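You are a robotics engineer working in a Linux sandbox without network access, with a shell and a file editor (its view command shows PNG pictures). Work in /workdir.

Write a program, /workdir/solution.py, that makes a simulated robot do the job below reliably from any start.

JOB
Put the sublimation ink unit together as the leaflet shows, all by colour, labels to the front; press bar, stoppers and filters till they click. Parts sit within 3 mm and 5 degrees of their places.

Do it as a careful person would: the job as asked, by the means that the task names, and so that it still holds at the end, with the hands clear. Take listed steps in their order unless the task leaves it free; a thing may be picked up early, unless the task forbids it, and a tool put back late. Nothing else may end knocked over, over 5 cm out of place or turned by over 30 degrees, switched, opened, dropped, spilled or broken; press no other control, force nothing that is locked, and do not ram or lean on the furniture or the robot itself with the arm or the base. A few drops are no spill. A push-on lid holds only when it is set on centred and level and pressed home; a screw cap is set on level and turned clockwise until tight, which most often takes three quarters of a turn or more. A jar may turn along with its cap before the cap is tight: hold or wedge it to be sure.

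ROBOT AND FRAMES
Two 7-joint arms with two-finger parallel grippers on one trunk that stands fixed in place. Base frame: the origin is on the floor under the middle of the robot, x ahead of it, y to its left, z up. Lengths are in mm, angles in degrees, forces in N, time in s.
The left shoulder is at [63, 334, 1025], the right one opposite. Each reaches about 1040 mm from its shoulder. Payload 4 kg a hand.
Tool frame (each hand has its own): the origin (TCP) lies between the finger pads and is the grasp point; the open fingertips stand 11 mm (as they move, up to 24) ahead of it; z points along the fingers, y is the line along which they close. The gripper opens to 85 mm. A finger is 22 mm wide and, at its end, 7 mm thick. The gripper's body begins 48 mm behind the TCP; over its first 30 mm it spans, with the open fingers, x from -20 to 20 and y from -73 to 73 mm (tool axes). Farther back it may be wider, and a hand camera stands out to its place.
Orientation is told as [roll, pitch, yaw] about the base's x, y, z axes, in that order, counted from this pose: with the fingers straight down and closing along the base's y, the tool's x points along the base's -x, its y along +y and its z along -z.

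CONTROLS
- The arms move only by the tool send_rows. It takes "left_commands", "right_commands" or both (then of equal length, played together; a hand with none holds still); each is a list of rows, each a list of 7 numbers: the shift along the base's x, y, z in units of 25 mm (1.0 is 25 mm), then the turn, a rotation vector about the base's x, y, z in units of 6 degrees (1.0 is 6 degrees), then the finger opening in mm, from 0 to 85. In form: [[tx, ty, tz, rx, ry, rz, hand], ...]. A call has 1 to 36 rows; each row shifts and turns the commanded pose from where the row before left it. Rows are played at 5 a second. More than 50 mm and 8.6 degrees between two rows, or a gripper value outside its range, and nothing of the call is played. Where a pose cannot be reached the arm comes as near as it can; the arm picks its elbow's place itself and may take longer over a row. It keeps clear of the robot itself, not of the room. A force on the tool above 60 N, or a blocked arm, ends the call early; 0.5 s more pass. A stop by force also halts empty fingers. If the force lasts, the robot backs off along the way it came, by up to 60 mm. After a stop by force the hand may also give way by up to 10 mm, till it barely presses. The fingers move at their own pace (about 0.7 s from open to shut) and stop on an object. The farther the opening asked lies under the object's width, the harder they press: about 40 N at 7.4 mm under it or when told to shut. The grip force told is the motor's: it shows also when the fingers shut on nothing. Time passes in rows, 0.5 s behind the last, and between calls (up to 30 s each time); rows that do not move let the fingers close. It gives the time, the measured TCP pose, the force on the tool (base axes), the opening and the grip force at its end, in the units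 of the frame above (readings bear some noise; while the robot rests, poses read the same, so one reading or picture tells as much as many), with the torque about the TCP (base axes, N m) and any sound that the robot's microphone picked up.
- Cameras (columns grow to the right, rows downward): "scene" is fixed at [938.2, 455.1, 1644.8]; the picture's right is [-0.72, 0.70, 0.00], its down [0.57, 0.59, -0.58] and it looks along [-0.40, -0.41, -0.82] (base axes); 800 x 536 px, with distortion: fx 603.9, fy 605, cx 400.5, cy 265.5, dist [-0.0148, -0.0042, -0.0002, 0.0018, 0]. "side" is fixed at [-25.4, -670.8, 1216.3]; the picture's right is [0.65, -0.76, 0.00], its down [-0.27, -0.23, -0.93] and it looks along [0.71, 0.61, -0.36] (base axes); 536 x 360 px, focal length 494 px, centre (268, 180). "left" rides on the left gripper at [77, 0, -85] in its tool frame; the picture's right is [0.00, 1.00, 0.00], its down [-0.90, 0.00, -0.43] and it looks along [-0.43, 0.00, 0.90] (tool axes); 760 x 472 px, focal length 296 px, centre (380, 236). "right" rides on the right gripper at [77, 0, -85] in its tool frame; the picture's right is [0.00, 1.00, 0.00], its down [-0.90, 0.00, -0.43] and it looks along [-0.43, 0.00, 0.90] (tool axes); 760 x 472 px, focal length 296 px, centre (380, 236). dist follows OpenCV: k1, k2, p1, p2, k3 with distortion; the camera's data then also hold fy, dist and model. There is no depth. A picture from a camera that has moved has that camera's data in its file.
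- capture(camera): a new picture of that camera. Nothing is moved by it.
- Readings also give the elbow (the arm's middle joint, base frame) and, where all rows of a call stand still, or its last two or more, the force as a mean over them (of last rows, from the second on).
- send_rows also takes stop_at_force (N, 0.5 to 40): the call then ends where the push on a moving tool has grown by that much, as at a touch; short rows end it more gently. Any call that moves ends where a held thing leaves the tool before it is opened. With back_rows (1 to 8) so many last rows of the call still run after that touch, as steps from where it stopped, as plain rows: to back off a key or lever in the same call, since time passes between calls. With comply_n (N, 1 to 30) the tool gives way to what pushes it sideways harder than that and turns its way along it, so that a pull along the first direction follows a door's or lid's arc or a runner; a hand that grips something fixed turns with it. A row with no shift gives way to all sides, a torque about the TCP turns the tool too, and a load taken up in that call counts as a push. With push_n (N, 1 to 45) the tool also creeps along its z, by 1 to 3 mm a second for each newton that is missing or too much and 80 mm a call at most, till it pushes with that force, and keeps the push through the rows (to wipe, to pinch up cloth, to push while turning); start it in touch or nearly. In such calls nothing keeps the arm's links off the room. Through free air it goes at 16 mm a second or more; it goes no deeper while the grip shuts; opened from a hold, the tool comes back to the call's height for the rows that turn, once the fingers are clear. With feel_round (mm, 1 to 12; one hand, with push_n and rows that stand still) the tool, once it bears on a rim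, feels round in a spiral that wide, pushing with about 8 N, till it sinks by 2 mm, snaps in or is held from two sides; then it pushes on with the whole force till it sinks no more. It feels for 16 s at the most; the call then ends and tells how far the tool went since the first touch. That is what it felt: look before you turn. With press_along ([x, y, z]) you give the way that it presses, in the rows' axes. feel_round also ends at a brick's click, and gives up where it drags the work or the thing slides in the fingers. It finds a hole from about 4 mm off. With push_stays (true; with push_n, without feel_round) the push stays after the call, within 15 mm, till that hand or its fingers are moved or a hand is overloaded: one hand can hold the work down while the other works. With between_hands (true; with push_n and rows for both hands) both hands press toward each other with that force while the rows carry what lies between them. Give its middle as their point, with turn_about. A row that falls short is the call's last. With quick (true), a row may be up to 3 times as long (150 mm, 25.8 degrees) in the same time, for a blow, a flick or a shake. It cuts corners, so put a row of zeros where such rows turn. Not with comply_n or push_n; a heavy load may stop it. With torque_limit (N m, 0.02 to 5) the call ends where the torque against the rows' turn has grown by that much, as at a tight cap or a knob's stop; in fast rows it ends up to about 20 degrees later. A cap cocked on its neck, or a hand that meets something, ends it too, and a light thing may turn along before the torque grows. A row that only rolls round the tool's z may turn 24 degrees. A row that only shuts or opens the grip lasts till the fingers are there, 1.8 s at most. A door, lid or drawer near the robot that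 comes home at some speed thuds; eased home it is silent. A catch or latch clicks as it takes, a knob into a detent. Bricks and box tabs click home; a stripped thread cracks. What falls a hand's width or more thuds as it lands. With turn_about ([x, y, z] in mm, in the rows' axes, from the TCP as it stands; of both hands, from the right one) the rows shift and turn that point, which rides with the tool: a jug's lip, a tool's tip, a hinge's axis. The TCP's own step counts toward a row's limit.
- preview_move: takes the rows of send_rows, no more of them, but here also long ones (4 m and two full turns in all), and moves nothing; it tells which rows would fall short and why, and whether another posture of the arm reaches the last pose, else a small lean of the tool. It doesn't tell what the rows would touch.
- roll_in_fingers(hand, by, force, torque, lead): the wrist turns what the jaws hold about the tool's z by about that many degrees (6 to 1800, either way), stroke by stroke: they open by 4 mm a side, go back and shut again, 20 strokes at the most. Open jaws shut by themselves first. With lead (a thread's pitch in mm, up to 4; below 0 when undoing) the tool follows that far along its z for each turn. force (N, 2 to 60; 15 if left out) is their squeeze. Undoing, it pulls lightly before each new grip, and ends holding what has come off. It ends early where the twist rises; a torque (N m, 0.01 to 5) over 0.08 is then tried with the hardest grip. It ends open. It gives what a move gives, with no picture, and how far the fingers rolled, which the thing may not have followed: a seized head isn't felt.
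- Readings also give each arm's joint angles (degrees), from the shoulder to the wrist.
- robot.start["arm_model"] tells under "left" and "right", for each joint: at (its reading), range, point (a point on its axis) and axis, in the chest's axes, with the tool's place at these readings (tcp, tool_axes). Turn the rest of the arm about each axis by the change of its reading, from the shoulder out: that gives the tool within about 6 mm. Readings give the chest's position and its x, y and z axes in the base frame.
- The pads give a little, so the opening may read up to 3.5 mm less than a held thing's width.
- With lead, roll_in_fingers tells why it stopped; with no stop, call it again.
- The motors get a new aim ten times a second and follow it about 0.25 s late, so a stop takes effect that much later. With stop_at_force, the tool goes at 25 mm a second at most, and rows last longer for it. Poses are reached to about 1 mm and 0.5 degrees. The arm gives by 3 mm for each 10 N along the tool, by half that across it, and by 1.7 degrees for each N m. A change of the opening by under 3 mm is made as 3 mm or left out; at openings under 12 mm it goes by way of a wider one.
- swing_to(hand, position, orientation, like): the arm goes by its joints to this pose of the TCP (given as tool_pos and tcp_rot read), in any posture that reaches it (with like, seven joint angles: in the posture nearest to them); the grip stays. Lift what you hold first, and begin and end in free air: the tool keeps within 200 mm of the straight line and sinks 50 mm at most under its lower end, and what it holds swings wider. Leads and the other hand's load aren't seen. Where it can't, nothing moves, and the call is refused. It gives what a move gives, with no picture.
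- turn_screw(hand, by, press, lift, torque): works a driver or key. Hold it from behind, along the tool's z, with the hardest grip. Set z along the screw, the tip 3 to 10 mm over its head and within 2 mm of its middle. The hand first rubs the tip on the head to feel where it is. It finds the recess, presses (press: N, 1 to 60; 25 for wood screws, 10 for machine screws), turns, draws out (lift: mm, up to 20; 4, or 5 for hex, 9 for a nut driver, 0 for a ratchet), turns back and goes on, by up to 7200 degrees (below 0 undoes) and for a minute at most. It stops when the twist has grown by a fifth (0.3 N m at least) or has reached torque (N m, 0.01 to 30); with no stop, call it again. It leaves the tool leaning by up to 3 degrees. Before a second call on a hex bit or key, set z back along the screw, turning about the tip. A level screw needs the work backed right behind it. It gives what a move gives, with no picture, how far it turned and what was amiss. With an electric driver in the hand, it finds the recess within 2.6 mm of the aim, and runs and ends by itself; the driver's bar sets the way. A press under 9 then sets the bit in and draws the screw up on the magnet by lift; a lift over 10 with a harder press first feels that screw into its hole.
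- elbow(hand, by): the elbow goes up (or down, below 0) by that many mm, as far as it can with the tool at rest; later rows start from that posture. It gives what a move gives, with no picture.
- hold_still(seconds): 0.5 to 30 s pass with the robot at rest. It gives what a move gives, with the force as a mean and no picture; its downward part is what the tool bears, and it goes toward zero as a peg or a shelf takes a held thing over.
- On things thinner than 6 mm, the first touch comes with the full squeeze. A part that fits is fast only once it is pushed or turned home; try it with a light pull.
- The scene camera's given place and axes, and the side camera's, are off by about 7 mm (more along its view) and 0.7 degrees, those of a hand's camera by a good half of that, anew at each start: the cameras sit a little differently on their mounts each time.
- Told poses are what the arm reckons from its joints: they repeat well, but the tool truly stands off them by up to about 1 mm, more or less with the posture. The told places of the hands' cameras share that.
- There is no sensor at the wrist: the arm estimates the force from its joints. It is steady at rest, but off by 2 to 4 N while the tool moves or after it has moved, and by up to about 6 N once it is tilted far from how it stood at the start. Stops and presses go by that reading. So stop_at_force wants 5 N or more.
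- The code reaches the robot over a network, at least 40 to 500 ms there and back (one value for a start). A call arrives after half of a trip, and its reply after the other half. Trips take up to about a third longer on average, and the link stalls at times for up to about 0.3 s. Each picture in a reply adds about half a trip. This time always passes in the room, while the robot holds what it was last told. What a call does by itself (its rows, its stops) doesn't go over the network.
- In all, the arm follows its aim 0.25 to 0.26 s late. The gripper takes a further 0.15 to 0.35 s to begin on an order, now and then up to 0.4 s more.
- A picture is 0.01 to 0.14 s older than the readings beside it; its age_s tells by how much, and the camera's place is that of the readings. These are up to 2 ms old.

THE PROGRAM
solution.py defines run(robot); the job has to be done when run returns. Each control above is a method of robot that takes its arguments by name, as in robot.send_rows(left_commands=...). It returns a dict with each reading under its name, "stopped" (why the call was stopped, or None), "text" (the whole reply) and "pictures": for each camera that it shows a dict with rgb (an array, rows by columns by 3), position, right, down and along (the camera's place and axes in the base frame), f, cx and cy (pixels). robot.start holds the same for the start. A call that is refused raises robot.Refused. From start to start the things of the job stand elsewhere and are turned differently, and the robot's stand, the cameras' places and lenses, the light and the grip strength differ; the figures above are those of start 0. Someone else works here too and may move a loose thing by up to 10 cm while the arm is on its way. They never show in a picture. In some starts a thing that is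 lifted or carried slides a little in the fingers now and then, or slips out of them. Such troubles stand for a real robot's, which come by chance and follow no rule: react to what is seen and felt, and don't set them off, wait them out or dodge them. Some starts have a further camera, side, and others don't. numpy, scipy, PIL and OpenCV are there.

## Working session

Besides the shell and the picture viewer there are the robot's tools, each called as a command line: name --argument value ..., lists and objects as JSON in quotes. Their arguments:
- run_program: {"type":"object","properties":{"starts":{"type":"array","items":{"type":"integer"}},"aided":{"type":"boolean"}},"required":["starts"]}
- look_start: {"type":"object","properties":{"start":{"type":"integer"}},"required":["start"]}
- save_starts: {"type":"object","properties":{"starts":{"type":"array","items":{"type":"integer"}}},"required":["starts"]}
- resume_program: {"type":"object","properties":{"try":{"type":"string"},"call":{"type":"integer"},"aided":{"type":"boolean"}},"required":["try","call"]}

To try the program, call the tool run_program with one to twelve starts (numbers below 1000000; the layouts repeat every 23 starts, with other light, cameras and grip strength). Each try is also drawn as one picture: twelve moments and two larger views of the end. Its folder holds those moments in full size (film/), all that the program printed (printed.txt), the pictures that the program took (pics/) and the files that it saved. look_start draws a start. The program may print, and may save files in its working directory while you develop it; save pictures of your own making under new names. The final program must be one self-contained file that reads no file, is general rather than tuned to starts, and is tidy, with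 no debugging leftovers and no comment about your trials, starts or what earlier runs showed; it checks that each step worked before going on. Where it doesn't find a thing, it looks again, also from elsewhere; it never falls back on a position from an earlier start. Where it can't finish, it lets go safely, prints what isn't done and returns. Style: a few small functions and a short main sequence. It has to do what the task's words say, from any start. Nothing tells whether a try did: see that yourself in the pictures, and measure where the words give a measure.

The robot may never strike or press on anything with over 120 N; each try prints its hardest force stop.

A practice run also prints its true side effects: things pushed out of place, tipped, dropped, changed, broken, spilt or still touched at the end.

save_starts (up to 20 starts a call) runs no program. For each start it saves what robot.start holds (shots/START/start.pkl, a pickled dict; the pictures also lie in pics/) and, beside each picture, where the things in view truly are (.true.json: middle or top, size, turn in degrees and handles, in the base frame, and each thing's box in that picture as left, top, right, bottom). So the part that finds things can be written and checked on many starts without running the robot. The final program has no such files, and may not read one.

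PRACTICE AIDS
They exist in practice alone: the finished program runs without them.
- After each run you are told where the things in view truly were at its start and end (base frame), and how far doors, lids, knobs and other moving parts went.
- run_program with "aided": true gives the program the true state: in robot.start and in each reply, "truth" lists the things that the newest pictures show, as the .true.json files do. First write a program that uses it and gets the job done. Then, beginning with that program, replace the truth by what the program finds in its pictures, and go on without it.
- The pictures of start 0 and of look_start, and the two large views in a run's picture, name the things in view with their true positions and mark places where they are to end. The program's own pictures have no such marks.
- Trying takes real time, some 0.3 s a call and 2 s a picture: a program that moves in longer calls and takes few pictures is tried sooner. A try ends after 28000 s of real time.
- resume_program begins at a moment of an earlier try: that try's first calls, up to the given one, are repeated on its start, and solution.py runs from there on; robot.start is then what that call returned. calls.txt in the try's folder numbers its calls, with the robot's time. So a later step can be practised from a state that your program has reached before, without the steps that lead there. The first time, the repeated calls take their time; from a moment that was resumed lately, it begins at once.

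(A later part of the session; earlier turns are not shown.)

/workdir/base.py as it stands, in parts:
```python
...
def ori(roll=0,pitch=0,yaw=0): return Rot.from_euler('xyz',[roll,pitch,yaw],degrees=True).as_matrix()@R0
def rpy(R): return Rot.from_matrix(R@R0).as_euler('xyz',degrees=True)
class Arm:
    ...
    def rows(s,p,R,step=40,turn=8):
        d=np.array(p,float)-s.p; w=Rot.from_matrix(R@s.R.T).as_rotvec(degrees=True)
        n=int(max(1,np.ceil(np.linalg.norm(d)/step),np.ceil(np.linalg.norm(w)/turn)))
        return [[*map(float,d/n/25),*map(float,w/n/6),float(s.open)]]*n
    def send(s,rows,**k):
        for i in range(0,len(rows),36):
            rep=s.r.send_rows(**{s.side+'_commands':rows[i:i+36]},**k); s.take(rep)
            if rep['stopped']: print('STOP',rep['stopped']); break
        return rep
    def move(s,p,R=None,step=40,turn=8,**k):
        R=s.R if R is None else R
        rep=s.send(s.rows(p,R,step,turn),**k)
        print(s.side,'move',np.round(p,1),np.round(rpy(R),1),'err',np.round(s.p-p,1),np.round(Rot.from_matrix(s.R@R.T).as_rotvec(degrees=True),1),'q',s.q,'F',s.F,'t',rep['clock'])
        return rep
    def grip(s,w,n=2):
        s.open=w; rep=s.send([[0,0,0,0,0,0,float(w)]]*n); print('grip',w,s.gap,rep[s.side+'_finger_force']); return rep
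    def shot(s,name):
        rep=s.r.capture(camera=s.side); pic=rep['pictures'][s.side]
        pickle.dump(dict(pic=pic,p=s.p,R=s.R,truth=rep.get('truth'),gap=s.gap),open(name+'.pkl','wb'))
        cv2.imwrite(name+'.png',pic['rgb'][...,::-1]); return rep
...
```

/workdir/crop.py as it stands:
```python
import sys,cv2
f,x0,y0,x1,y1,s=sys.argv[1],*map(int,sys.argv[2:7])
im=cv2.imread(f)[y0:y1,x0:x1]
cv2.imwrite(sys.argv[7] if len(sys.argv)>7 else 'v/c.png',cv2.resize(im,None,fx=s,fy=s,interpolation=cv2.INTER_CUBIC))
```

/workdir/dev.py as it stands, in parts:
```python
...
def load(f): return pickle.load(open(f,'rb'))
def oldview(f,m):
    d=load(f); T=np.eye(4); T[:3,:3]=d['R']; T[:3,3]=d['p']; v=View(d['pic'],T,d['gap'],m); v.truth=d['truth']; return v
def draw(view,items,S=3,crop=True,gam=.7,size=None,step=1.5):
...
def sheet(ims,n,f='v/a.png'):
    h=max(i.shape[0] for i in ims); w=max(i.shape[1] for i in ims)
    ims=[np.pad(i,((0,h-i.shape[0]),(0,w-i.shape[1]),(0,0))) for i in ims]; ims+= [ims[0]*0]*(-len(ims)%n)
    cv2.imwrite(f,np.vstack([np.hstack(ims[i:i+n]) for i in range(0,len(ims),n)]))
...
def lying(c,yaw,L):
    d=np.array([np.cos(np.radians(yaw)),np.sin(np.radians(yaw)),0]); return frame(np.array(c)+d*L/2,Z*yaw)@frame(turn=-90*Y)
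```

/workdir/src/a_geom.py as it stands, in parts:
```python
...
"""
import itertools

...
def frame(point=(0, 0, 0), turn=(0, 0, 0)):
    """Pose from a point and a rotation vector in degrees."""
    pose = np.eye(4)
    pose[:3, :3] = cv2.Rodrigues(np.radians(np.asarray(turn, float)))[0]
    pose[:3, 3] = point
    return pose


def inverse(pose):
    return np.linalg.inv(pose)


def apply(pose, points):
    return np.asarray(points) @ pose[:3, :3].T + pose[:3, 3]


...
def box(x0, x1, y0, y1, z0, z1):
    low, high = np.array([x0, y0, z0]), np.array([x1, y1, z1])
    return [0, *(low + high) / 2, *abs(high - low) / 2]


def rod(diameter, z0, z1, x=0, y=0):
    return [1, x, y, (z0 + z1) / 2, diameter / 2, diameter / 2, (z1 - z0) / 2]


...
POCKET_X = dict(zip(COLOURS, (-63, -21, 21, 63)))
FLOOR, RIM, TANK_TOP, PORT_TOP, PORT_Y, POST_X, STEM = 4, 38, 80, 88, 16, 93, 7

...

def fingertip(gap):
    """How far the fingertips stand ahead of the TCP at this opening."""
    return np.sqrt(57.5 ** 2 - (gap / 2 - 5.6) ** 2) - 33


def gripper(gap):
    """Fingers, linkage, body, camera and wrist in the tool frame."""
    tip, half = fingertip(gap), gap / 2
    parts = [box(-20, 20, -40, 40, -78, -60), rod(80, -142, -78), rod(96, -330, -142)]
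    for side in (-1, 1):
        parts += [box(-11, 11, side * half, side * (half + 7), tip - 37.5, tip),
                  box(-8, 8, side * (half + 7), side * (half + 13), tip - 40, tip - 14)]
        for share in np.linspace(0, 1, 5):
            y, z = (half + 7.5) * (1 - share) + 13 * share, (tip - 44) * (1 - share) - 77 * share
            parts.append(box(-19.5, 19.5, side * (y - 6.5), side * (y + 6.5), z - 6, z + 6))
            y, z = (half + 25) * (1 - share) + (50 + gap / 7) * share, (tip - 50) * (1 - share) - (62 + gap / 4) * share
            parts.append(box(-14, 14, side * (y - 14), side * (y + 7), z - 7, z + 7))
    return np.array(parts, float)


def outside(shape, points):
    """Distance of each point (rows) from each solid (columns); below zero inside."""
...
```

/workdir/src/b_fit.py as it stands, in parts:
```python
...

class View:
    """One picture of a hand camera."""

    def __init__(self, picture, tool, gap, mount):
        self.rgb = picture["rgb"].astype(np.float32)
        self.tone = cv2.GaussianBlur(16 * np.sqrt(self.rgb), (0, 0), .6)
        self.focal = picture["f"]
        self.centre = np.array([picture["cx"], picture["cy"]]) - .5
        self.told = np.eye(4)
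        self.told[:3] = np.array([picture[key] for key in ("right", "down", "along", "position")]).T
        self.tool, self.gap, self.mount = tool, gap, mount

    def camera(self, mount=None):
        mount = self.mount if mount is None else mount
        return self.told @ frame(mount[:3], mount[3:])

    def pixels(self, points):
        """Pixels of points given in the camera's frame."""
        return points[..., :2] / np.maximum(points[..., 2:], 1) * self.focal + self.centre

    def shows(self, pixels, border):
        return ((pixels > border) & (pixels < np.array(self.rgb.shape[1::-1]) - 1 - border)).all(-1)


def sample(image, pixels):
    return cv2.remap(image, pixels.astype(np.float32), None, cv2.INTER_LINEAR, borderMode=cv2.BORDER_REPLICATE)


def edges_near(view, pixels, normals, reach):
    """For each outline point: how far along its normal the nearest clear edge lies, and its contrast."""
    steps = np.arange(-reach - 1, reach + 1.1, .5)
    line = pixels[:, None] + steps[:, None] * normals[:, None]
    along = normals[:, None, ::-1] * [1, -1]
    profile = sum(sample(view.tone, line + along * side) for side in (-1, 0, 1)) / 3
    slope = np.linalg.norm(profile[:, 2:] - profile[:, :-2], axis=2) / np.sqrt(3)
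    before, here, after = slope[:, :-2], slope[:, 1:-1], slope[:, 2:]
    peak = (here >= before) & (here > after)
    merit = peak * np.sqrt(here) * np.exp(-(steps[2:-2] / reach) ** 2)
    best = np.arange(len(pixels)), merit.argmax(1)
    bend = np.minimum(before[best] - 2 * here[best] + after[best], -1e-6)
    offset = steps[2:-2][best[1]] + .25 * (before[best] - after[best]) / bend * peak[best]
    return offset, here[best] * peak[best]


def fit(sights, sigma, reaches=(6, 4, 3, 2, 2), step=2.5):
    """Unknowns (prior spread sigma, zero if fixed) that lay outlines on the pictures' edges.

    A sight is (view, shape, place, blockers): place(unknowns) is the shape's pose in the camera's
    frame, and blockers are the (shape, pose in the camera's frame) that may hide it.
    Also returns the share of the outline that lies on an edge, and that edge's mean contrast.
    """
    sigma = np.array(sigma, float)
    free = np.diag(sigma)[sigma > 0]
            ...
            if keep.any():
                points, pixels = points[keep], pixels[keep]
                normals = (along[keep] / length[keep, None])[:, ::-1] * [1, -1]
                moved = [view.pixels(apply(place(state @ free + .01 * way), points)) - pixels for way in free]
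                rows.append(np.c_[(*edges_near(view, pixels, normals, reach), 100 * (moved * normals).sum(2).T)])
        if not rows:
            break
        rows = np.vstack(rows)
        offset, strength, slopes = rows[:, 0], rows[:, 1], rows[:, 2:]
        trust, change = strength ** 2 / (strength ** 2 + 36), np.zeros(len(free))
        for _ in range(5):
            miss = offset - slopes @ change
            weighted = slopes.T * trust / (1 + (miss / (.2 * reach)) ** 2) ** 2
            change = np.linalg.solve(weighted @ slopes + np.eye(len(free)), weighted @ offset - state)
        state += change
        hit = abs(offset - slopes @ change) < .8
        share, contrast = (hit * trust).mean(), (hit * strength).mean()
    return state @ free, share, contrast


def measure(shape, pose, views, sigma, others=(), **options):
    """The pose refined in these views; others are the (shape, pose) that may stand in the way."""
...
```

View /workdir/v/a.png

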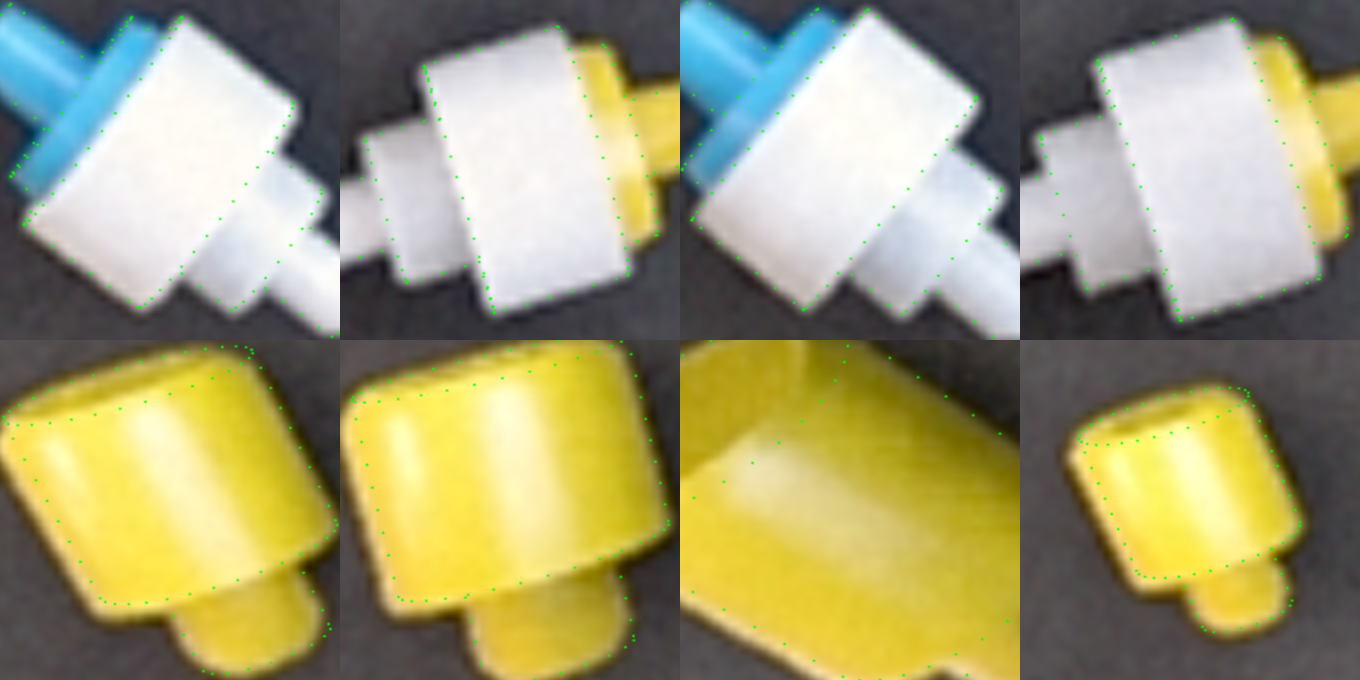

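```bash
cd /workdir; cat > t2.py <<'E'
from dims import *
ims=[]
A=lying([532,-167,767],11,20); M=frame([579,-20,765])
for k,T in [('v20',A),('v21',A),('v20',M),('v13',M)]:
    for sg in ([3,3,.1,0,0,5],[3,3,3,5,5,5]):
        p,s,c=measure(SHAPES['stopper'],T,[V[k]],sg,step=1,reaches=(8,8,6,6,4,4,3,2,2)); print(k,p[:3,3],p[:3,2],s,c)
        ims.append(draw(V[k],[(SHAPES['stopper'],p)],6,size=(380,380),gam=1,step=1))
sheet(ims,4)
E
python3 t2.py
```

```text
v20 [ 541.74 -165.9   767.  ] [-0.99 -0.11  0.  ] 0.512408983791094 18.67810763709194
v20 [ 541.48 -165.28  767.75] [-0.99 -0.15  0.07] 0.6043746574268533 22.533410408659684
v21 [ 541.73 -165.57  767.  ] [-0.99 -0.12  0.  ] 0.5392665922444801 19.808595329717335
v21 [ 541.24 -164.35  768.1 ] [-0.99 -0.16  0.06] 0.5827090051645458 22.529864707072417
v20 [580.19 -19.41 765.  ] [0. 0. 1.] 0.5208313623385933 8.819074496224264
v20 [580.89 -19.41 764.21] [-0.01  0.01  1.  ] 0.5038686593642367 8.66921180649408
v13 [579.98 -20.41 765.  ] [0. 0. 1.] 0.4656146407460324 8.576985515666154
v13 [581.06 -20.86 764.07] [-0.02  0.01  1.  ] 0.5641712524395923 10.270598382265733
```

View /workdir/v/a.png

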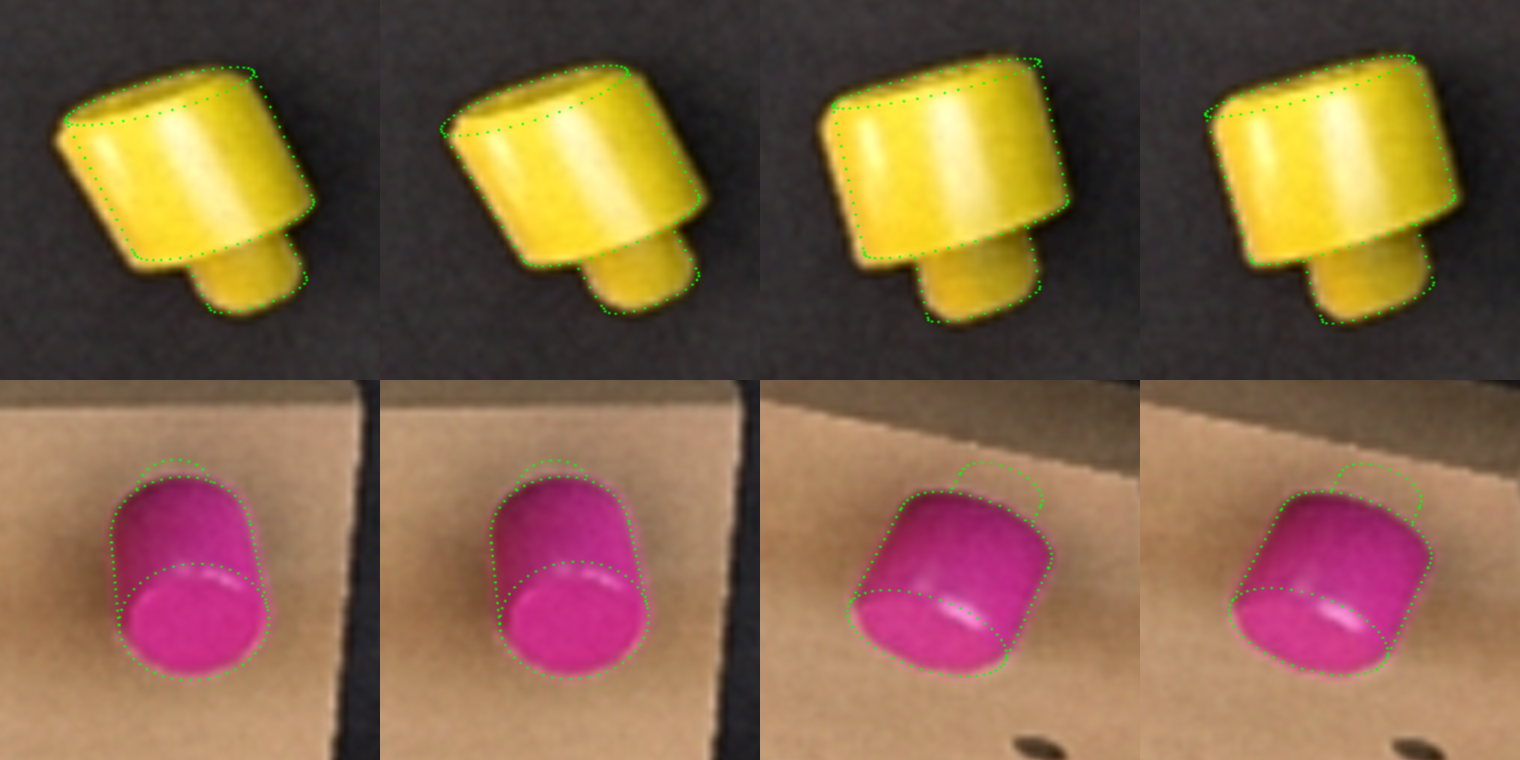

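```bash
cd /workdir; python3 - <<'E'
import re
s=open('src/a_geom.py').read()
a=s.index('FLOOR, RIM'); b=s.index('def fingertip')
s=s[:a]+'''FLOOR, RIM, TANK_TOP, PORT_TOP, PORT_Y, POST_X, POST_TOP, STEM = 4, 39, 80, 88, 16, 93, 87, 7

SHAPES = {name: np.array(parts, float) for name, parts in {
    "holder": [box(-85, 85, y * 25.7, y * 29.8, FLOOR, RIM) for y in (-1, 1)]
    + [box(x - 3.3, x + 3.3, -25.7, 25.7, FLOOR, RIM) for x in (-42, 0, 42)]
    + [box(x * 80.7, x * 85, -25.7, 25.7, FLOOR, RIM) for x in (-1, 1)]
    + [rod(10, FLOOR, POST_TOP, x) for x in (-POST_X, POST_X)]
    + [rod(5, POST_TOP, 96, x) for x in (-POST_X, POST_X)]
    + [box(-102.5, 167, -36.5, 36.5, 0, FLOOR), box(107.5, 160, -26, 19.5, FLOOR, 40.5)],
    "tank": [box(-16.8, 16.8, -24.8, 24.8, 0, 55.5), box(-17, 17, -25, 25, 55.5, TANK_TOP),
             rod(13, TANK_TOP, PORT_TOP, 0, -PORT_Y), rod(11, TANK_TOP, PORT_TOP, 0, PORT_Y),
             rod(8, PORT_TOP + .15, PORT_TOP + .2, 0, -PORT_Y), rod(5.2, PORT_TOP + .15, PORT_TOP + .2, 0, PORT_Y)],
    "bar": [box(-87, 87, -4.5, 4.5, 0, 8), box(-10, 10, -3, 3, 8, 38)]
    + [rod(15.3, 0, 8, x) for x in (-POST_X, POST_X)] + [rod(6.2, 8.15, 8.2, x) for x in (-POST_X, POST_X)],
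    "stopper": [rod(7.6, .5, STEM), rod(14, STEM, 19.8)],
    "filter": [rod(5, .3, STEM), rod(10.2, STEM, 12), rod(17, 12, 21), rod(13, 21, 23.5), rod(5.2, 23.5, 30)],
    "block": [box(-80, 80, -36, 36, 0, 12)],
}.items()}


'''+s[b:]
s=s.replace("parts = [box(-20, 20, -40, 40, -78, -60), rod(80, -142, -78), rod(96, -330, -142)]","parts = [box(-20, 20, -30, 30, -78, -48), rod(80, -142, -70), rod(96, -330, -142)]")
open('src/a_geom.py','w').write(s)
s=open('src/b_fit.py').read()
s=s.replace('''        self.tone = cv2.GaussianBlur(16 * np.sqrt(self.rgb), (0, 0), .6)
''','''        self.smooth = cv2.GaussianBlur(self.rgb, (0, 0), .6)
''')
a=s.index('def edges_near'); b=s.index('def fit(')
s=s[:a]+'''def edges_near(view, pixels, normals, reach):
    """For each outline point: the way along its normal to the nearest clear edge, that edge's
    contrast, and whether it rises or falls in brightness."""
    steps = np.arange(-reach - 1, reach + 1.1, .5)
    line = pixels[:, None] + steps[:, None] * normals[:, None]
    along = normals[:, None, ::-1] * [1, -1]
    profile = sum(sample(view.smooth, line + along * side) for side in (-1, 0, 1)) / 3
    change = profile[:, 2:] - profile[:, :-2]
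    slope = np.linalg.norm(change, axis=2) / np.sqrt(3)
    before, here, after = slope[:, :-2], slope[:, 1:-1], slope[:, 2:]
    peak = (here >= before) & (here > after)
    contrast = peak * here * 8 / np.sqrt(profile[:, 2:-2].mean(2) + 8)
    best = np.arange(len(pixels)), (np.sqrt(contrast) * np.exp(-(steps[2:-2] / reach) ** 2)).argmax(1)
    bend = np.minimum(before[best] - 2 * here[best] + after[best], -1e-6)
    offset = steps[2:-2][best[1]] + .25 * (before[best] - after[best]) / bend * peak[best]
    return offset, contrast[best], np.tanh(change[:, 1:-1][best].mean(1) / 15)


'''+s[b:]
a=s.index('        offset, strength, slopes = rows'); b=s.index('        share, contrast = (hit')
s=s[:a]+'''        offset, strength, slopes = rows[:, 0], rows[:, 1], np.c_[rows[:, 3:], rows[:, 2] * GLARE]
        trust, change = strength ** 2 / (strength ** 2 + 36), np.zeros(len(free) + 1)
        for _ in range(5):
            weighted = slopes.T * trust / (1 + ((offset - slopes @ change) / (.25 * reach)) ** 2)
            change = np.linalg.solve(weighted @ slopes + np.eye(len(change)), weighted @ offset - [*state, 0])
        state += change[:-1]
        hit = abs(offset - slopes @ change) < .8
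'''+s[b:]
s=s.replace('class View:','GLARE = .3  # pixels by which bright areas may seem to spread into dark ones\n\n\nclass View:')
s+='''def finger_marks(gap):
    """The light strips on the sides of the finger pads, in the tool frame."""
    tip = fingertip(gap)
    return np.array([box(10.95, 11, side * (gap / 2 + 1.4), side * (gap / 2 + 6.6), tip - 37, tip - 2.9)
                     for side in (-1, 1)])


def camera_mount(views):
    """How the camera sits on its hand, from the fingers in its pictures, and how well they fit."""
    def attempt(guess, reaches):
        sights = [(view, finger_marks(view.gap),
                   lambda change, view=view: inverse(view.camera(guess + change)) @ view.tool, []) for view in views]
        change, share, _ = fit(sights, [3, 3, 3, .25, .25, .25], reaches, step=1)
        return guess + change, share

    guesses = [np.array([x, y, 0, 0, 0, 0]) for x in (-5, -2.5, 0, 2.5, 5) for y in (-4, 0, 4)]
    best, _ = max((attempt(guess, (8, 5, 3)) for guess in guesses), key=lambda result: result[1])
    return attempt(best * [1, 1, 1, 0, 0, 0], (4, 3, 2, 2))


'''
open('src/b_fit.py','w').write(s)
E
cat > t3.py <<'E'
from dev import *
m=load('m5.pkl'); V={f[-7:-4]:oldview(f,m) for f in sorted(glob.glob('runs/005_start1/[vg]*.pkl'))}
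print('BA',m)
for ks in (['v20'],['v08'],['v11'],['g20'],['g40'],['g60','g20'],['v14','g40','g10']):
    t=time.time(); print(ks,*camera_mount([V[k] for k in ks]),round(time.time()-t,2))
A=lying([532,-167,767],11,20)
for k in ('v20','v21','v14'):
    p,s,c=measure(SHAPES['stopper'],A,[V[k]],[3,3,.1,0,0,5],step=1); print(k,p[:3,3],p[:3,2],s,c)
R0=np.diag([-1.,1,-1]); M=[]
for s in range(23):
  d=load(f'shots/{s}/start.pkl')
  for h in ('left','right'):
    T=np.eye(4); T[:3,:3]=Rotation.from_euler('xyz',d[h+'_tcp_rot'],degrees=True).as_matrix()@R0; T[:3,3]=d[h+'_tool_pos']
    mm,sh=camera_mount([View(d['pictures'][h],T,d[h+'_finger_gap'],np.zeros(6))]); M.append([*mm,sh])
M=np.array(M); print(M.mean(0),M.std(0),np.sort(M[:,6])[:8],abs(M).max(0))
E
python3 t3.py
```

```text
BA [ 1.79  2.44 -0.54  0.21 -0.27  0.02]
['v20'] [ 1.27  2.34 -0.45  0.16 -0.15 -0.05] 0.9105750358678861 0.26
['v08'] [ 1.63  2.44 -0.38  0.1  -0.22 -0.1 ] 0.8956776889327759 0.2
['v11'] [ 3.94 -1.02 -1.32  0.04 -0.11 -0.05] 0.5925773971343521 0.2
['g20'] [ 1.7   1.67 -0.54 -0.25 -0.15 -0.08] 0.8892863401406667 0.2
['g40'] [ 1.54  2.06 -0.69  0.02 -0.07 -0.11] 0.904826286429346 0.24
['g60', 'g20'] [ 1.72  2.06 -0.77  0.   -0.16 -0.06] 0.8935796942272273 0.5
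['v14', 'g40', 'g10'] [ 2.36  2.2  -0.66  0.04 -0.39  0.46] 0.8742600631767415 0.67
v20 [ 541.84 -165.77  767.01] [-0.98 -0.19  0.  ] 0.7413949892195596 27.15105278300372
v21 [ 541.74 -165.39  767.01] [-0.98 -0.18  0.  ] 0.73863518243607 28.224280421108134
v14 [ 541.74 -165.    767.  ] [-0.98 -0.19  0.  ] 0.7716989574239116 29.914609001082017
[ 0.2  -0.13  0.57  0.07  0.04 -0.01  0.84] [2.78 2.54 2.34 0.13 0.13 0.21 0.11] [0.59 0.6  0.65 0.67 0.68 0.68 0.7  0.7 ] [6.54 5.48 7.17 0.36 0.31 0.56 0.98]
```

```bash
cd /workdir; cat > exp.py <<'E'
def run(robot):
    import builtins
    L=Arm(robot,'left')
    L.move([600,200,950],ori())
    for i in range(3):
        L.send([[0,0,0,0,0,0,85.]]*2); print('zero',L.p,rpy(L.R).round(1))
    for d in (.3,.3,.3,.3,-.3,-.3,-.3,-.3,1,1,-1,-1):
        L.send([[d/25,0,0,0,0,0,85.]]); print(d,L.p,rpy(L.R).round(1),L.F)
    for d in (.3,.3,.3,-.3,-.3,-.3):
        L.send([[0,0,0,0,d/6,0,85.]]); print('rot',d,L.p,rpy(L.R).round(1),L.F)
    for i in range(4):
        L.send([[0,0,-.4,0,0,0,85.]]*2); print('down',L.p,rpy(L.R).round(1),L.F)
    for i in range(3): L.move([620,120,900],ori(0,-20,0))
    for i in range(3): L.move([520,120,830],ori(0,0,0))
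    L.move([520,130,830],ori(0,0,0)); L.grip(14,5)
    L.move([520,130,795],ori(0,0,0))
    r=L.move([520,130,775],ori(0,0,0),step=2,stop_at_force=5); print(r['text'])
    L.send([[0,0,0,0,0,0,14.]]*2); print('zero',L.p,rpy(L.R).round(1),L.F)
    L.send([[0,0,.04,0,0,0,14.]]*1); print('up1',L.p,rpy(L.R).round(1),L.F)
    L.send([[0,0,.04,0,0,0,14.]]*1); print('up1',L.p,rpy(L.R).round(1),L.F)
    L.send([[0,0,.04,0,0,0,14.]]*1); print('up1',L.p,rpy(L.R).round(1),L.F)
    L.send([[0,0,.04,0,0,0,14.]]*1); print('up1',L.p,rpy(L.R).round(1),L.F)
    r=L.send([[0,0,0,0,0,0,14.]]*6,push_n=15); print('push',L.p,rpy(L.R).round(1),L.F,r['clock'],list(r))
    L.send([[0,0,0,0,0,0,14.]]*2); print('zero',L.p,rpy(L.R).round(1),L.F)
    L.move([520,130,830],ori(0,0,0))
E
cat base.py exp.py > solution.py
```

```text
(no output)
```

run_program --starts '[1]'

```text
start 1: the program ran to its end; ended at 43 s after 44 calls; force stops 0; side effects: none; picture: runs/006_start1/film.png
truly, at the start (base frame, mm): ink tank holder middle [691.0, 38.0, 808.0], turned -90.0 degrees; cyan ink tank middle [585.0, 225.0, 804.0], turned -86.0 degrees; magenta ink tank middle [738.0, 364.0, 804.0], turned -138.0 degrees; yellow ink tank middle [742.0, 257.0, 804.0], turned -81.0 degrees; black ink tank middle [595.0, 327.0, 804.0], turned 96.0 degrees; retaining bar middle [575.0, 108.0, 779.0], turned -62.0 degrees; cyan fill stopper middle [715.0, -152.0, 767.0], turned -28.0 degrees; magenta fill stopper middle [579.0, -20.0, 775.0], turned -89.0 degrees; yellow fill stopper middle [532.0, -167.0, 767.0], turned 11.0 degrees; black fill stopper middle [673.0, -150.0, 767.0], turned 40.0 degrees; cyan air filter middle [519.0, -68.0, 768.0], turned 50.0 degrees; magenta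 air filter middle [752.0, -84.0, 768.0], turned 117.0 degrees; yellow air filter middle [521.0, -17.0, 768.0], turned -72.0 degrees; black air filter middle [623.0, -103.0, 780.0], turned -89.0 degrees; leaflet middle [693.0, -435.0, 893.0], turned -104.0 degrees; plug block middle [601.0, -83.0, 766.0], turned -89.0 degrees
truly, at the end (base frame, mm): ink tank holder middle [691.0, 38.0, 808.0], turned -90.0 degrees; cyan ink tank middle [585.0, 225.0, 804.0], turned -86.0 degrees; magenta ink tank middle [738.0, 364.0, 804.0], turned -138.0 degrees; yellow ink tank middle [742.0, 257.0, 804.0], turned -81.0 degrees; black ink tank middle [595.0, 327.0, 804.0], turned 96.0 degrees; retaining bar middle [575.0, 108.0, 779.0], turned -62.0 degrees; cyan fill stopper middle [715.0, -152.0, 767.0], turned -28.0 degrees; magenta fill stopper middle [579.0, -20.0, 775.0], turned -89.0 degrees; yellow fill stopper middle [532.0, -167.0, 767.0], turned 11.0 degrees; black fill stopper middle [673.0, -150.0, 767.0], turned 40.0 degrees; cyan air filter middle [519.0, -68.0, 768.0], turned 50.0 degrees; magenta air filter middle [752.0, -84.0, 768.0], turned 117.0 degrees; yellow air filter middle [521.0, -17.0, 768.0], turned -72.0 degrees; black air filter middle [623.0, -103.0, 780.0], turned -89.0 degrees; plug block middle [601.0, -83.0, 766.0], turned -89.0 degrees; leaflet middle [693.0, -435.0, 893.0], turned -104.0 degrees
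[-0.6 -0.1  0.7] [ 0.1 -0.5  0.1] q [-3.6, 49.1, -47.5, 91.8, 41.7, 57.7, 122.8] F [-1.3 -0.9  0.6] t 30.4
grip 14 13.5 0.2
left move [520 130 795] [0. 0. 0.] err [-0.1  0.  -0.1] [-0.   0.2  0.1] q [-2.6, 52.5, -45.3, 92.5, 43.8, 54.4, 121.6] F [-0.7 -1.2  1. ] t 33.5
STOP stopped in row 8 (left hand): the force on the tool changed by as much as was asked; the commanded pose now lies on the row's line, as far along as the tool got
left move [520 130 775] [0. 0. 0.] err [0.  0.2 9.6] [-0.   0.2  0.1] q [-2.3, 53.4, -44.6, 92.9, 44.6, 53.1, 121.0] F [ 0.2 -0.8  0.9] t 35.7
clock: 35.7
left_tool_pos: [520.0, 130.2, 784.6]
left_tcp_rot: [0.0, 0.2, 0.1]
left_contact_force: [0.2, -0.8, 0.9]
left_torque: [0.11, 0.27, -0.08]
left_finger_gap: 13.5
left_finger_force: 0.1
left_joint angles: [-2.3, 53.4, -44.6, 92.9, 44.6, 53.1, 121.0]
left_elbow: [394.0, 351.2, 1280.1]
right_tool_pos: [486.2, -242.8, 1046.4]
right_tcp_rot: [0.0, -0.1, 0.0]
right_contact_force: [-0.5, -0.1, 0.4]
right_torque: [0.04, 0.1, -0.02]
right_finger_gap: 85.2
right_finger_force: 0.1
right_joint angles: [-25.5, 28.0, -58.8, 83.7, 23.9, 81.6, 146.3]
right_elbow: [229.9, -421.0, 1399.0]
left joints allow a turn about the tool's z of: [70.0, -360.0]
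chest position: [0.1, 0.1, 1024.9]
chest axes: [[1.0, 0.0, 0.0], [0.0, 1.0, 0.0], [0.0, 0.0, 1.0]]
stopped in row 8 (left hand): the force on the tool changed by as much as was asked; the commanded pose now lies on the row's line, as far along as the tool got
zero [520.2 130.3 784.6] [0.  0.2 0.1] [ 0.5 -0.7  0.6]
up1 [520.2 130.6 785.9] [-0.   0.1  0.1] [ 1.4 -1.2  0. ]
up1 [520.5 130.5 786.9] [-0.   0.1  0.1] [ 0.5 -1.  -0.5]
up1 [520.6 130.3 787.7] [-0.   0.1  0.1] [ 0.5 -1.4 -0.4]
up1 [520.6 130.3 787.7] [-0.   0.1  0.1] [ 0.5 -1.4 -0.5]
push [520.4 130.3 784.6] [0.1 0.  0.1] [-4.2  1.9 15.1] 41.5 ['stopped', 'text', 'clock', 'left_tool_pos', 'left_tcp_rot', 'left_contact_force', 'left_mean force', 'left_torque', 'left_finger_gap', 'left_finger_force', 'left_joint angles', 'left_elbow', 'right_tool_pos', 'right_tcp_rot', 'right_contact_force', 'right_mean force', 'right_torque', 'right_finger_gap', 'right_finger_force', 'right_joint angles', 'right_elbow', "left joints allow a turn about the tool's z of", 'chest position', 'chest axes', 'pictures']
zero [520.4 130.3 784.6] [0.1 0.  0.1] [-4.2  1.9 15.1]
left move [520 130 830] [0. 0. 0.] err [-0.8 -0.8 -7. ] [-0.1  0.1  0.1] q [-3.4, 50.1, -47.0, 91.6, 41.6, 57.3, 123.0] F [-0.4 -0.2 -1.1] t 43.4
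```

```bash
cd /workdir; head -32 runs/006_start1/printed.txt | cut -c1-150 | sed 's/q \[.*//'
```

```text
left move [600 200 950] [0. 0. 0.] err [ 0.  -0.1  1. ] [0.1 0.  0. ] 
zero [600.1 199.8 950. ] [0.1 0.  0. ]
zero [600.1 199.8 950. ] [0.1 0.  0. ]
zero [600.1 199.8 950. ] [0.1 0.  0. ]
0.3 [600.1 199.8 950. ] [0.1 0.  0. ] [-0.4 -0.8  0.1]
0.3 [600.7 199.7 950. ] [ 0.1  0.  -0.1] [-1.  -1.3 -0.3]
0.3 [600.7 199.9 950.3] [0.1 0.  0. ] [-1.  -1.3 -0.2]
0.3 [600.7 199.8 950.3] [0.1 0.  0. ] [-1.  -1.3 -0.3]
-0.3 [600.7 199.8 950.2] [0.1 0.  0. ] [-1.  -1.3 -0.2]
-0.3 [600.7 199.8 950.2] [0.1 0.  0. ] [-0.9 -1.3 -0.2]
-0.3 [600.7 199.8 950.2] [0.1 0.  0. ] [-1.  -1.3 -0.2]
-0.3 [600.7 199.8 950.2] [0.1 0.  0. ] [-1.  -1.4 -0.3]
1 [600.7 199.8 950.2] [0.1 0.  0. ] [-1.  -1.4 -0.2]
1 [602.1 200.2 950.4] [0.1 0.  0. ] [-0.9 -2.  -1. ]
-1 [600.8 199.6 950.4] [0.1 0.  0. ] [ 0.1 -0.8 -0.2]
-1 [600.8 199.6 950.5] [0.1 0.  0. ] [ 0.1 -0.8 -0.2]
rot 0.3 [600.8 199.6 950.5] [0.1 0.  0. ] [ 0.1 -0.9 -0.2]
rot 0.3 [600.  200.4 950.6] [-0.1  0.7 -0.1] [-0.7 -2.1 -0.1]
rot 0.3 [600.1 200.3 950.4] [-0.1  0.7  0. ] [-0.8 -2.1 -0.1]
rot -0.3 [600.1 200.4 950.5] [-0.1  0.7  0. ] [-0.7 -2.1 -0.2]
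rot -0.3 [600.1 200.3 950.5] [-0.1  0.7  0. ] [-0.8 -2.1 -0.1]
rot -0.3 [600.  200.3 950.4] [0.1 0.  0. ] [-1.3 -0.9 -0.3]
down [599.9 199.9 929.8] [ 0.1  0.1 -0. ] [ 0.8 -1.   1.3]
down [600.6 199.9 910.2] [ 0.1  0.  -0.1] [-0.8  1.5  1.1]
down [599.5 199.5 889.8] [ 0.1  0.1 -0. ] [-0.5 -0.1 -0.1]
down [600.1 199.2 870.2] [ 0.1  0.  -0.1] [ 0.3 -0.6  1. ]
left move [620 120 900] [  0. -20.   0.] err [-0.3  0.5  0.4] [-0.1  0.2  0.3] 
left move [620 120 900] [  0. -20.   0.] err [ 0.5 -0.5 -0.6] [-0.2  0.1 -0.3] 
left move [620 120 900] [  0. -20.   0.] err [-0.1  0.7  0.3] [ 0.3 -0.1  0.2] 
left move [520 120 830] [0. 0. 0.] err [-0.9 -0.8  0.1] [-0.2 -0.3  0.1] 
left move [520 120 830] [0. 0. 0.] err [ 0.   0.5 -0.6] [ 0.   0.2 -0.5] 
left move [520 120 830] [0. 0. 0.] err [ 1.2  0.  -0.3] [-0.   0.2  0.1] 
```

```bash
cd /workdir; cat > src/d_plan.py <<'E'
# ---------------------------------------------------------------- clearance, reach and grips

def balls(shape):
    """Balls (x, y, z, radius) that fill a shape, with the corners of its boxes as points."""
    found = []
    for round_, *rest in shape:
        centre, half = np.array(rest[:3]), np.array(rest[3:])
        radius = half[0] if round_ else max(half.min(), 2)
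        spans = np.maximum(half - radius, 0)
        lines = [np.linspace(-span, span, int(np.ceil(span / radius * 1.2 - .2)) + 1) * (span > radius / 6) for span in spans]
        found += [[*centre + offset, radius] for offset in itertools.product(*lines)]
        if not round_ and half.max() > 15 and half.max() != 19.5:
            found += [[*centre + half * signs, 0] for signs in itertools.product((-1, 1), repeat=3)]
    return np.array(found)


@functools.cache
def hand_balls(opening):
    return balls(np.vstack([gripper(opening), CAMERA]))


def clearance(poses, spheres, obstacles, most=30.0):
    """For each pose, how far the balls stay from the obstacles, a list of (shape, pose)."""
    centres = (poses[:, :3, :3] @ spheres[:, :3].T + poses[:, :3, 3:]).transpose(0, 2, 1).reshape(-1, 3)
    radii, gaps = np.tile(spheres[:, 3], len(poses)), np.full(len(centres), most)
    for shape, pose in obstacles:
        low, high = (shape[:, 1:4] - shape[:, 4:]).min(0), (shape[:, 1:4] + shape[:, 4:]).max(0)
        local = apply(inverse(pose), centres)
        near = np.flatnonzero(np.maximum(low - local, local - high).max(1) - radii < gaps)
        for part in np.array_split(near, len(near) // 50000 + 1):
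            gaps[part] = np.minimum(gaps[part], outside(shape, local[part]).min(1) - radii[part])
    return gaps.reshape(len(poses), -1).min(1)


def lowest(poses, spheres):
    return (poses[:, 2, :3] @ spheres[:, :3].T + poses[:, 2, 3:] - spheres[:, 3]).min(1)


def pinch(tip, closing, lean, width):
    """Tool pose with the fingertips at tip, closing along that axis and leaning about it."""
    down = np.eye(4)
    down[:3, :3] = np.c_[np.cross(closing, -Z), closing, -Z]
    return frame(tip, np.array(closing) * lean) @ down @ frame(-Z * fingertip(width))


def grips(kind):
    """Ways to hold a thing: (tool pose in its frame, its width there, cost)."""
    found = []
    if kind == "tank":
        for (axis, width), side, lean, depth in itertools.product(((Y, 50), (X, 34)), (-1, 1), range(-45, 46, 15), (13, 22)):
            pad = pinch(Z * (TANK_TOP - depth), axis * side, lean, width)
            found.append((pad @ frame(Z * 5), width, abs(lean) / 40 + (22 - depth) / 12))
        return found
    faces = {"bar": [(X, 20, 9, 38), (Y, 6, 9, 38)], "stopper": [(X, 14, STEM, 20)], "filter": [(X, 17, 12, 21)]}[kind]
    for (axis, width, low, high), side, lean in itertools.product(faces, (-1, 1), (0, 20, 35, 50, 65, 80, 90)):
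        line = np.outer(np.arange(low + .25, high, .5), Z)
        across = np.cross(axis, Z)
        for way in (-1, 1) if lean and kind == "bar" else (1,):
            ahead = -Z * np.cos(np.radians(lean)) + across * way * np.sin(np.radians(lean))
            slant = 11 * np.array([np.sin(np.radians(lean)), np.cos(np.radians(lean))])
            for bottom, beyond in itertools.product(*{"bar": ((11, 16, 21), (3, 7, 11, 15)), "stopper": ((2.5, 8.5), (5.5, 9, 12, 15)), "filter": ((3, 8.5, 12.5), (7, 11, 15))}[kind]):
                tip = Z * (bottom + slant[0]) + across * way * (beyond - slant[1])
                tool = pinch(tip, axis * side, -lean * side * way * np.sign(np.cross(axis, -Z) @ -across), width)
                local = apply(inverse(tool), line)
                inset = np.minimum(11 - abs(local[:, 0]), fingertip(width) - local[:, 2])
                hold = np.clip(inset / 3, 0, 1).sum() / 2
                if hold > 4:
                    found.append((tool, width, 12 / min(hold, 16)))
    return found


E
sed -i 's/^import itertools/import functools\nimport itertools/' src/a_geom.py
python3 - <<'E'
s=open('/workdir/src/a_geom.py').read()
s=s.replace("}.items()}\n","}.items()}\nCAMERA = np.array([box(52, 102, -24, 24, -115, -74), box(30, 85, -24, 24, -185, -115)])\n")
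open('/workdir/src/a_geom.py','w').write(s)
E
cat > t4.py <<'E'
from dev import *
print(len(hand_balls(30)))
for k in ('tank','bar','stopper','filter'):
    g=grips(k); print(k,len(g))
for T,w,c in grips('stopper')[:40:2]: print(T[:3,2],apply(T,Z*fingertip(w)),apply(T,[[11,0,fingertip(w)],[-11,0,fingertip(w)]])[:,1:].ravel(),round(c,2))
E
python3 t4.py; python3 crop.py runs/004_start0/film/06_19s.png 330 180 560 420 4 v/b.png; python3 crop.py shots/1/pics/000_scene.png 200 60 400 280 4 v/c.png; python3 -c "
from dev import *
sheet([cv2.imread('v/b.png'),cv2.imread('v/c.png')],2)"
```

```text
219
tank 56
bar 528
stopper 102
filter 108
[ 0.  0. -1.] [0.  5.5 2.5] [-5.5  2.5 16.5  2.5] 0.92
[ 0.  0. -1.] [ 0.  -1.   2.5] [-12.    2.5  10.    2.5] 0.92
[ 0.  0. -1.] [0.  5.5 8.5] [-5.5  8.5 16.5  8.5] 1.2
[ 0.  0. -1.] [ 0.  -1.   8.5] [-12.    8.5  10.    8.5] 1.2
[ 0.   -0.34 -0.94] [0.   4.84 6.26] [-5.5  10.02 15.17  2.5 ] 1.25
[ 0.   -0.34 -0.94] [ 0.   -1.66  6.26] [-12.    10.02   8.67   2.5 ] 0.96
[ 0.   -0.34 -0.94] [ 0.    4.84 12.26] [-5.5  16.02 15.17  8.5 ] 2.73
[ 0.   -0.34 -0.94] [ 0.   -1.66 12.26] [-12.    16.02   8.67   8.5 ] 1.78
[ 0.   -0.57 -0.82] [0.   3.51 8.81] [-5.5  15.12 12.52  2.5 ] 1.87
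[ 0.   -0.57 -0.82] [ 0.   -2.99  8.81] [-12.    15.12   6.02   2.5 ] 1.05
[ 0.   -0.57 -0.82] [ 0.   -2.99 14.81] [-12.    21.12   6.02   8.5 ] 2.2
[ 0.   -0.77 -0.64] [ 0.    1.57 10.93] [-5.5  19.35  8.64  2.5 ] 2.47
[ 0.   -0.77 -0.64] [ 0.   -4.93 10.93] [-12.    19.35   2.14   2.5 ] 0.98
[ 0.   -0.77 -0.64] [ 0.   -4.93 16.93] [-12.    25.35   2.14   8.5 ] 1.81
[ 0.   -0.91 -0.42] [ 0.   -0.85 12.47] [-5.5  22.44  3.8   2.5 ] 2.07
[ 0.   -0.91 -0.42] [ 0.   -7.35 12.47] [-12.    22.44  -2.7    2.5 ] 0.92
[ 0.   -0.91 -0.42] [ 0.   -4.35 18.47] [-9.   28.44  0.3   8.5 ] 1.64
[ 0.   -0.91 -0.42] [  0.   -10.35  18.47] [-15.    28.44  -5.7    8.5 ] 1.67
[ 0.   -0.98 -0.17] [ 0.   -7.09 13.33] [-9.   24.17 -5.18  2.5 ] 0.92
[ 0.   -0.98 -0.17] [  0.   -13.09  13.33] [-15.    24.17 -11.18   2.5 ] 0.93
```

View /workdir/v/a.png

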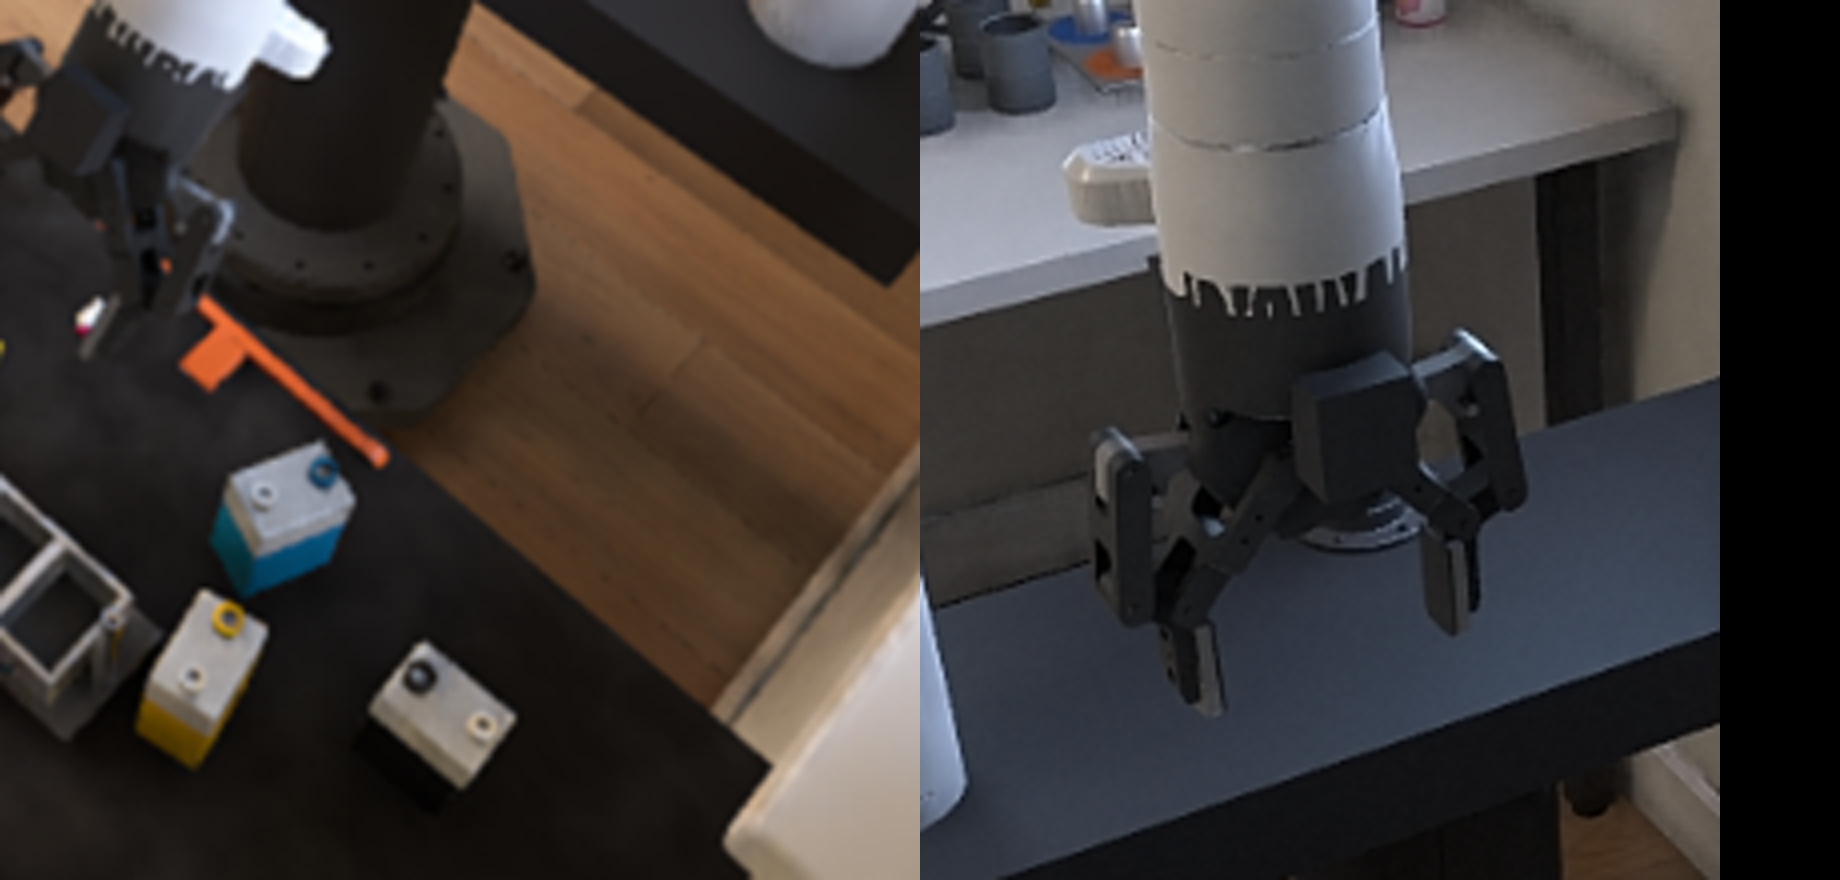

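```bash
cd /workdir; cat > exp.py <<'E'
def run(robot):
    L=Arm(robot,'left');Rr=Arm(robot,'right')
    L.move([480,130,960],ori(0,0,0))
    Rr.move([480,-200,1100],ori(0,0,0))
    Rr.move([480,-120,1090],ori(60,0,0))
    for i,(y,g) in enumerate([(0,85),(-90,85),(-90,14),(-180,14)]):
        L.move([480,130,960],ori(0,0,y)); L.grip(g,5)
        r=Rr.shot(f's{i}'); pickle.dump((L.p,L.R,L.gap),open(f'l{i}.pk','wb'))
E
cat base.py exp.py > solution.py
```

```text
(no output)
```

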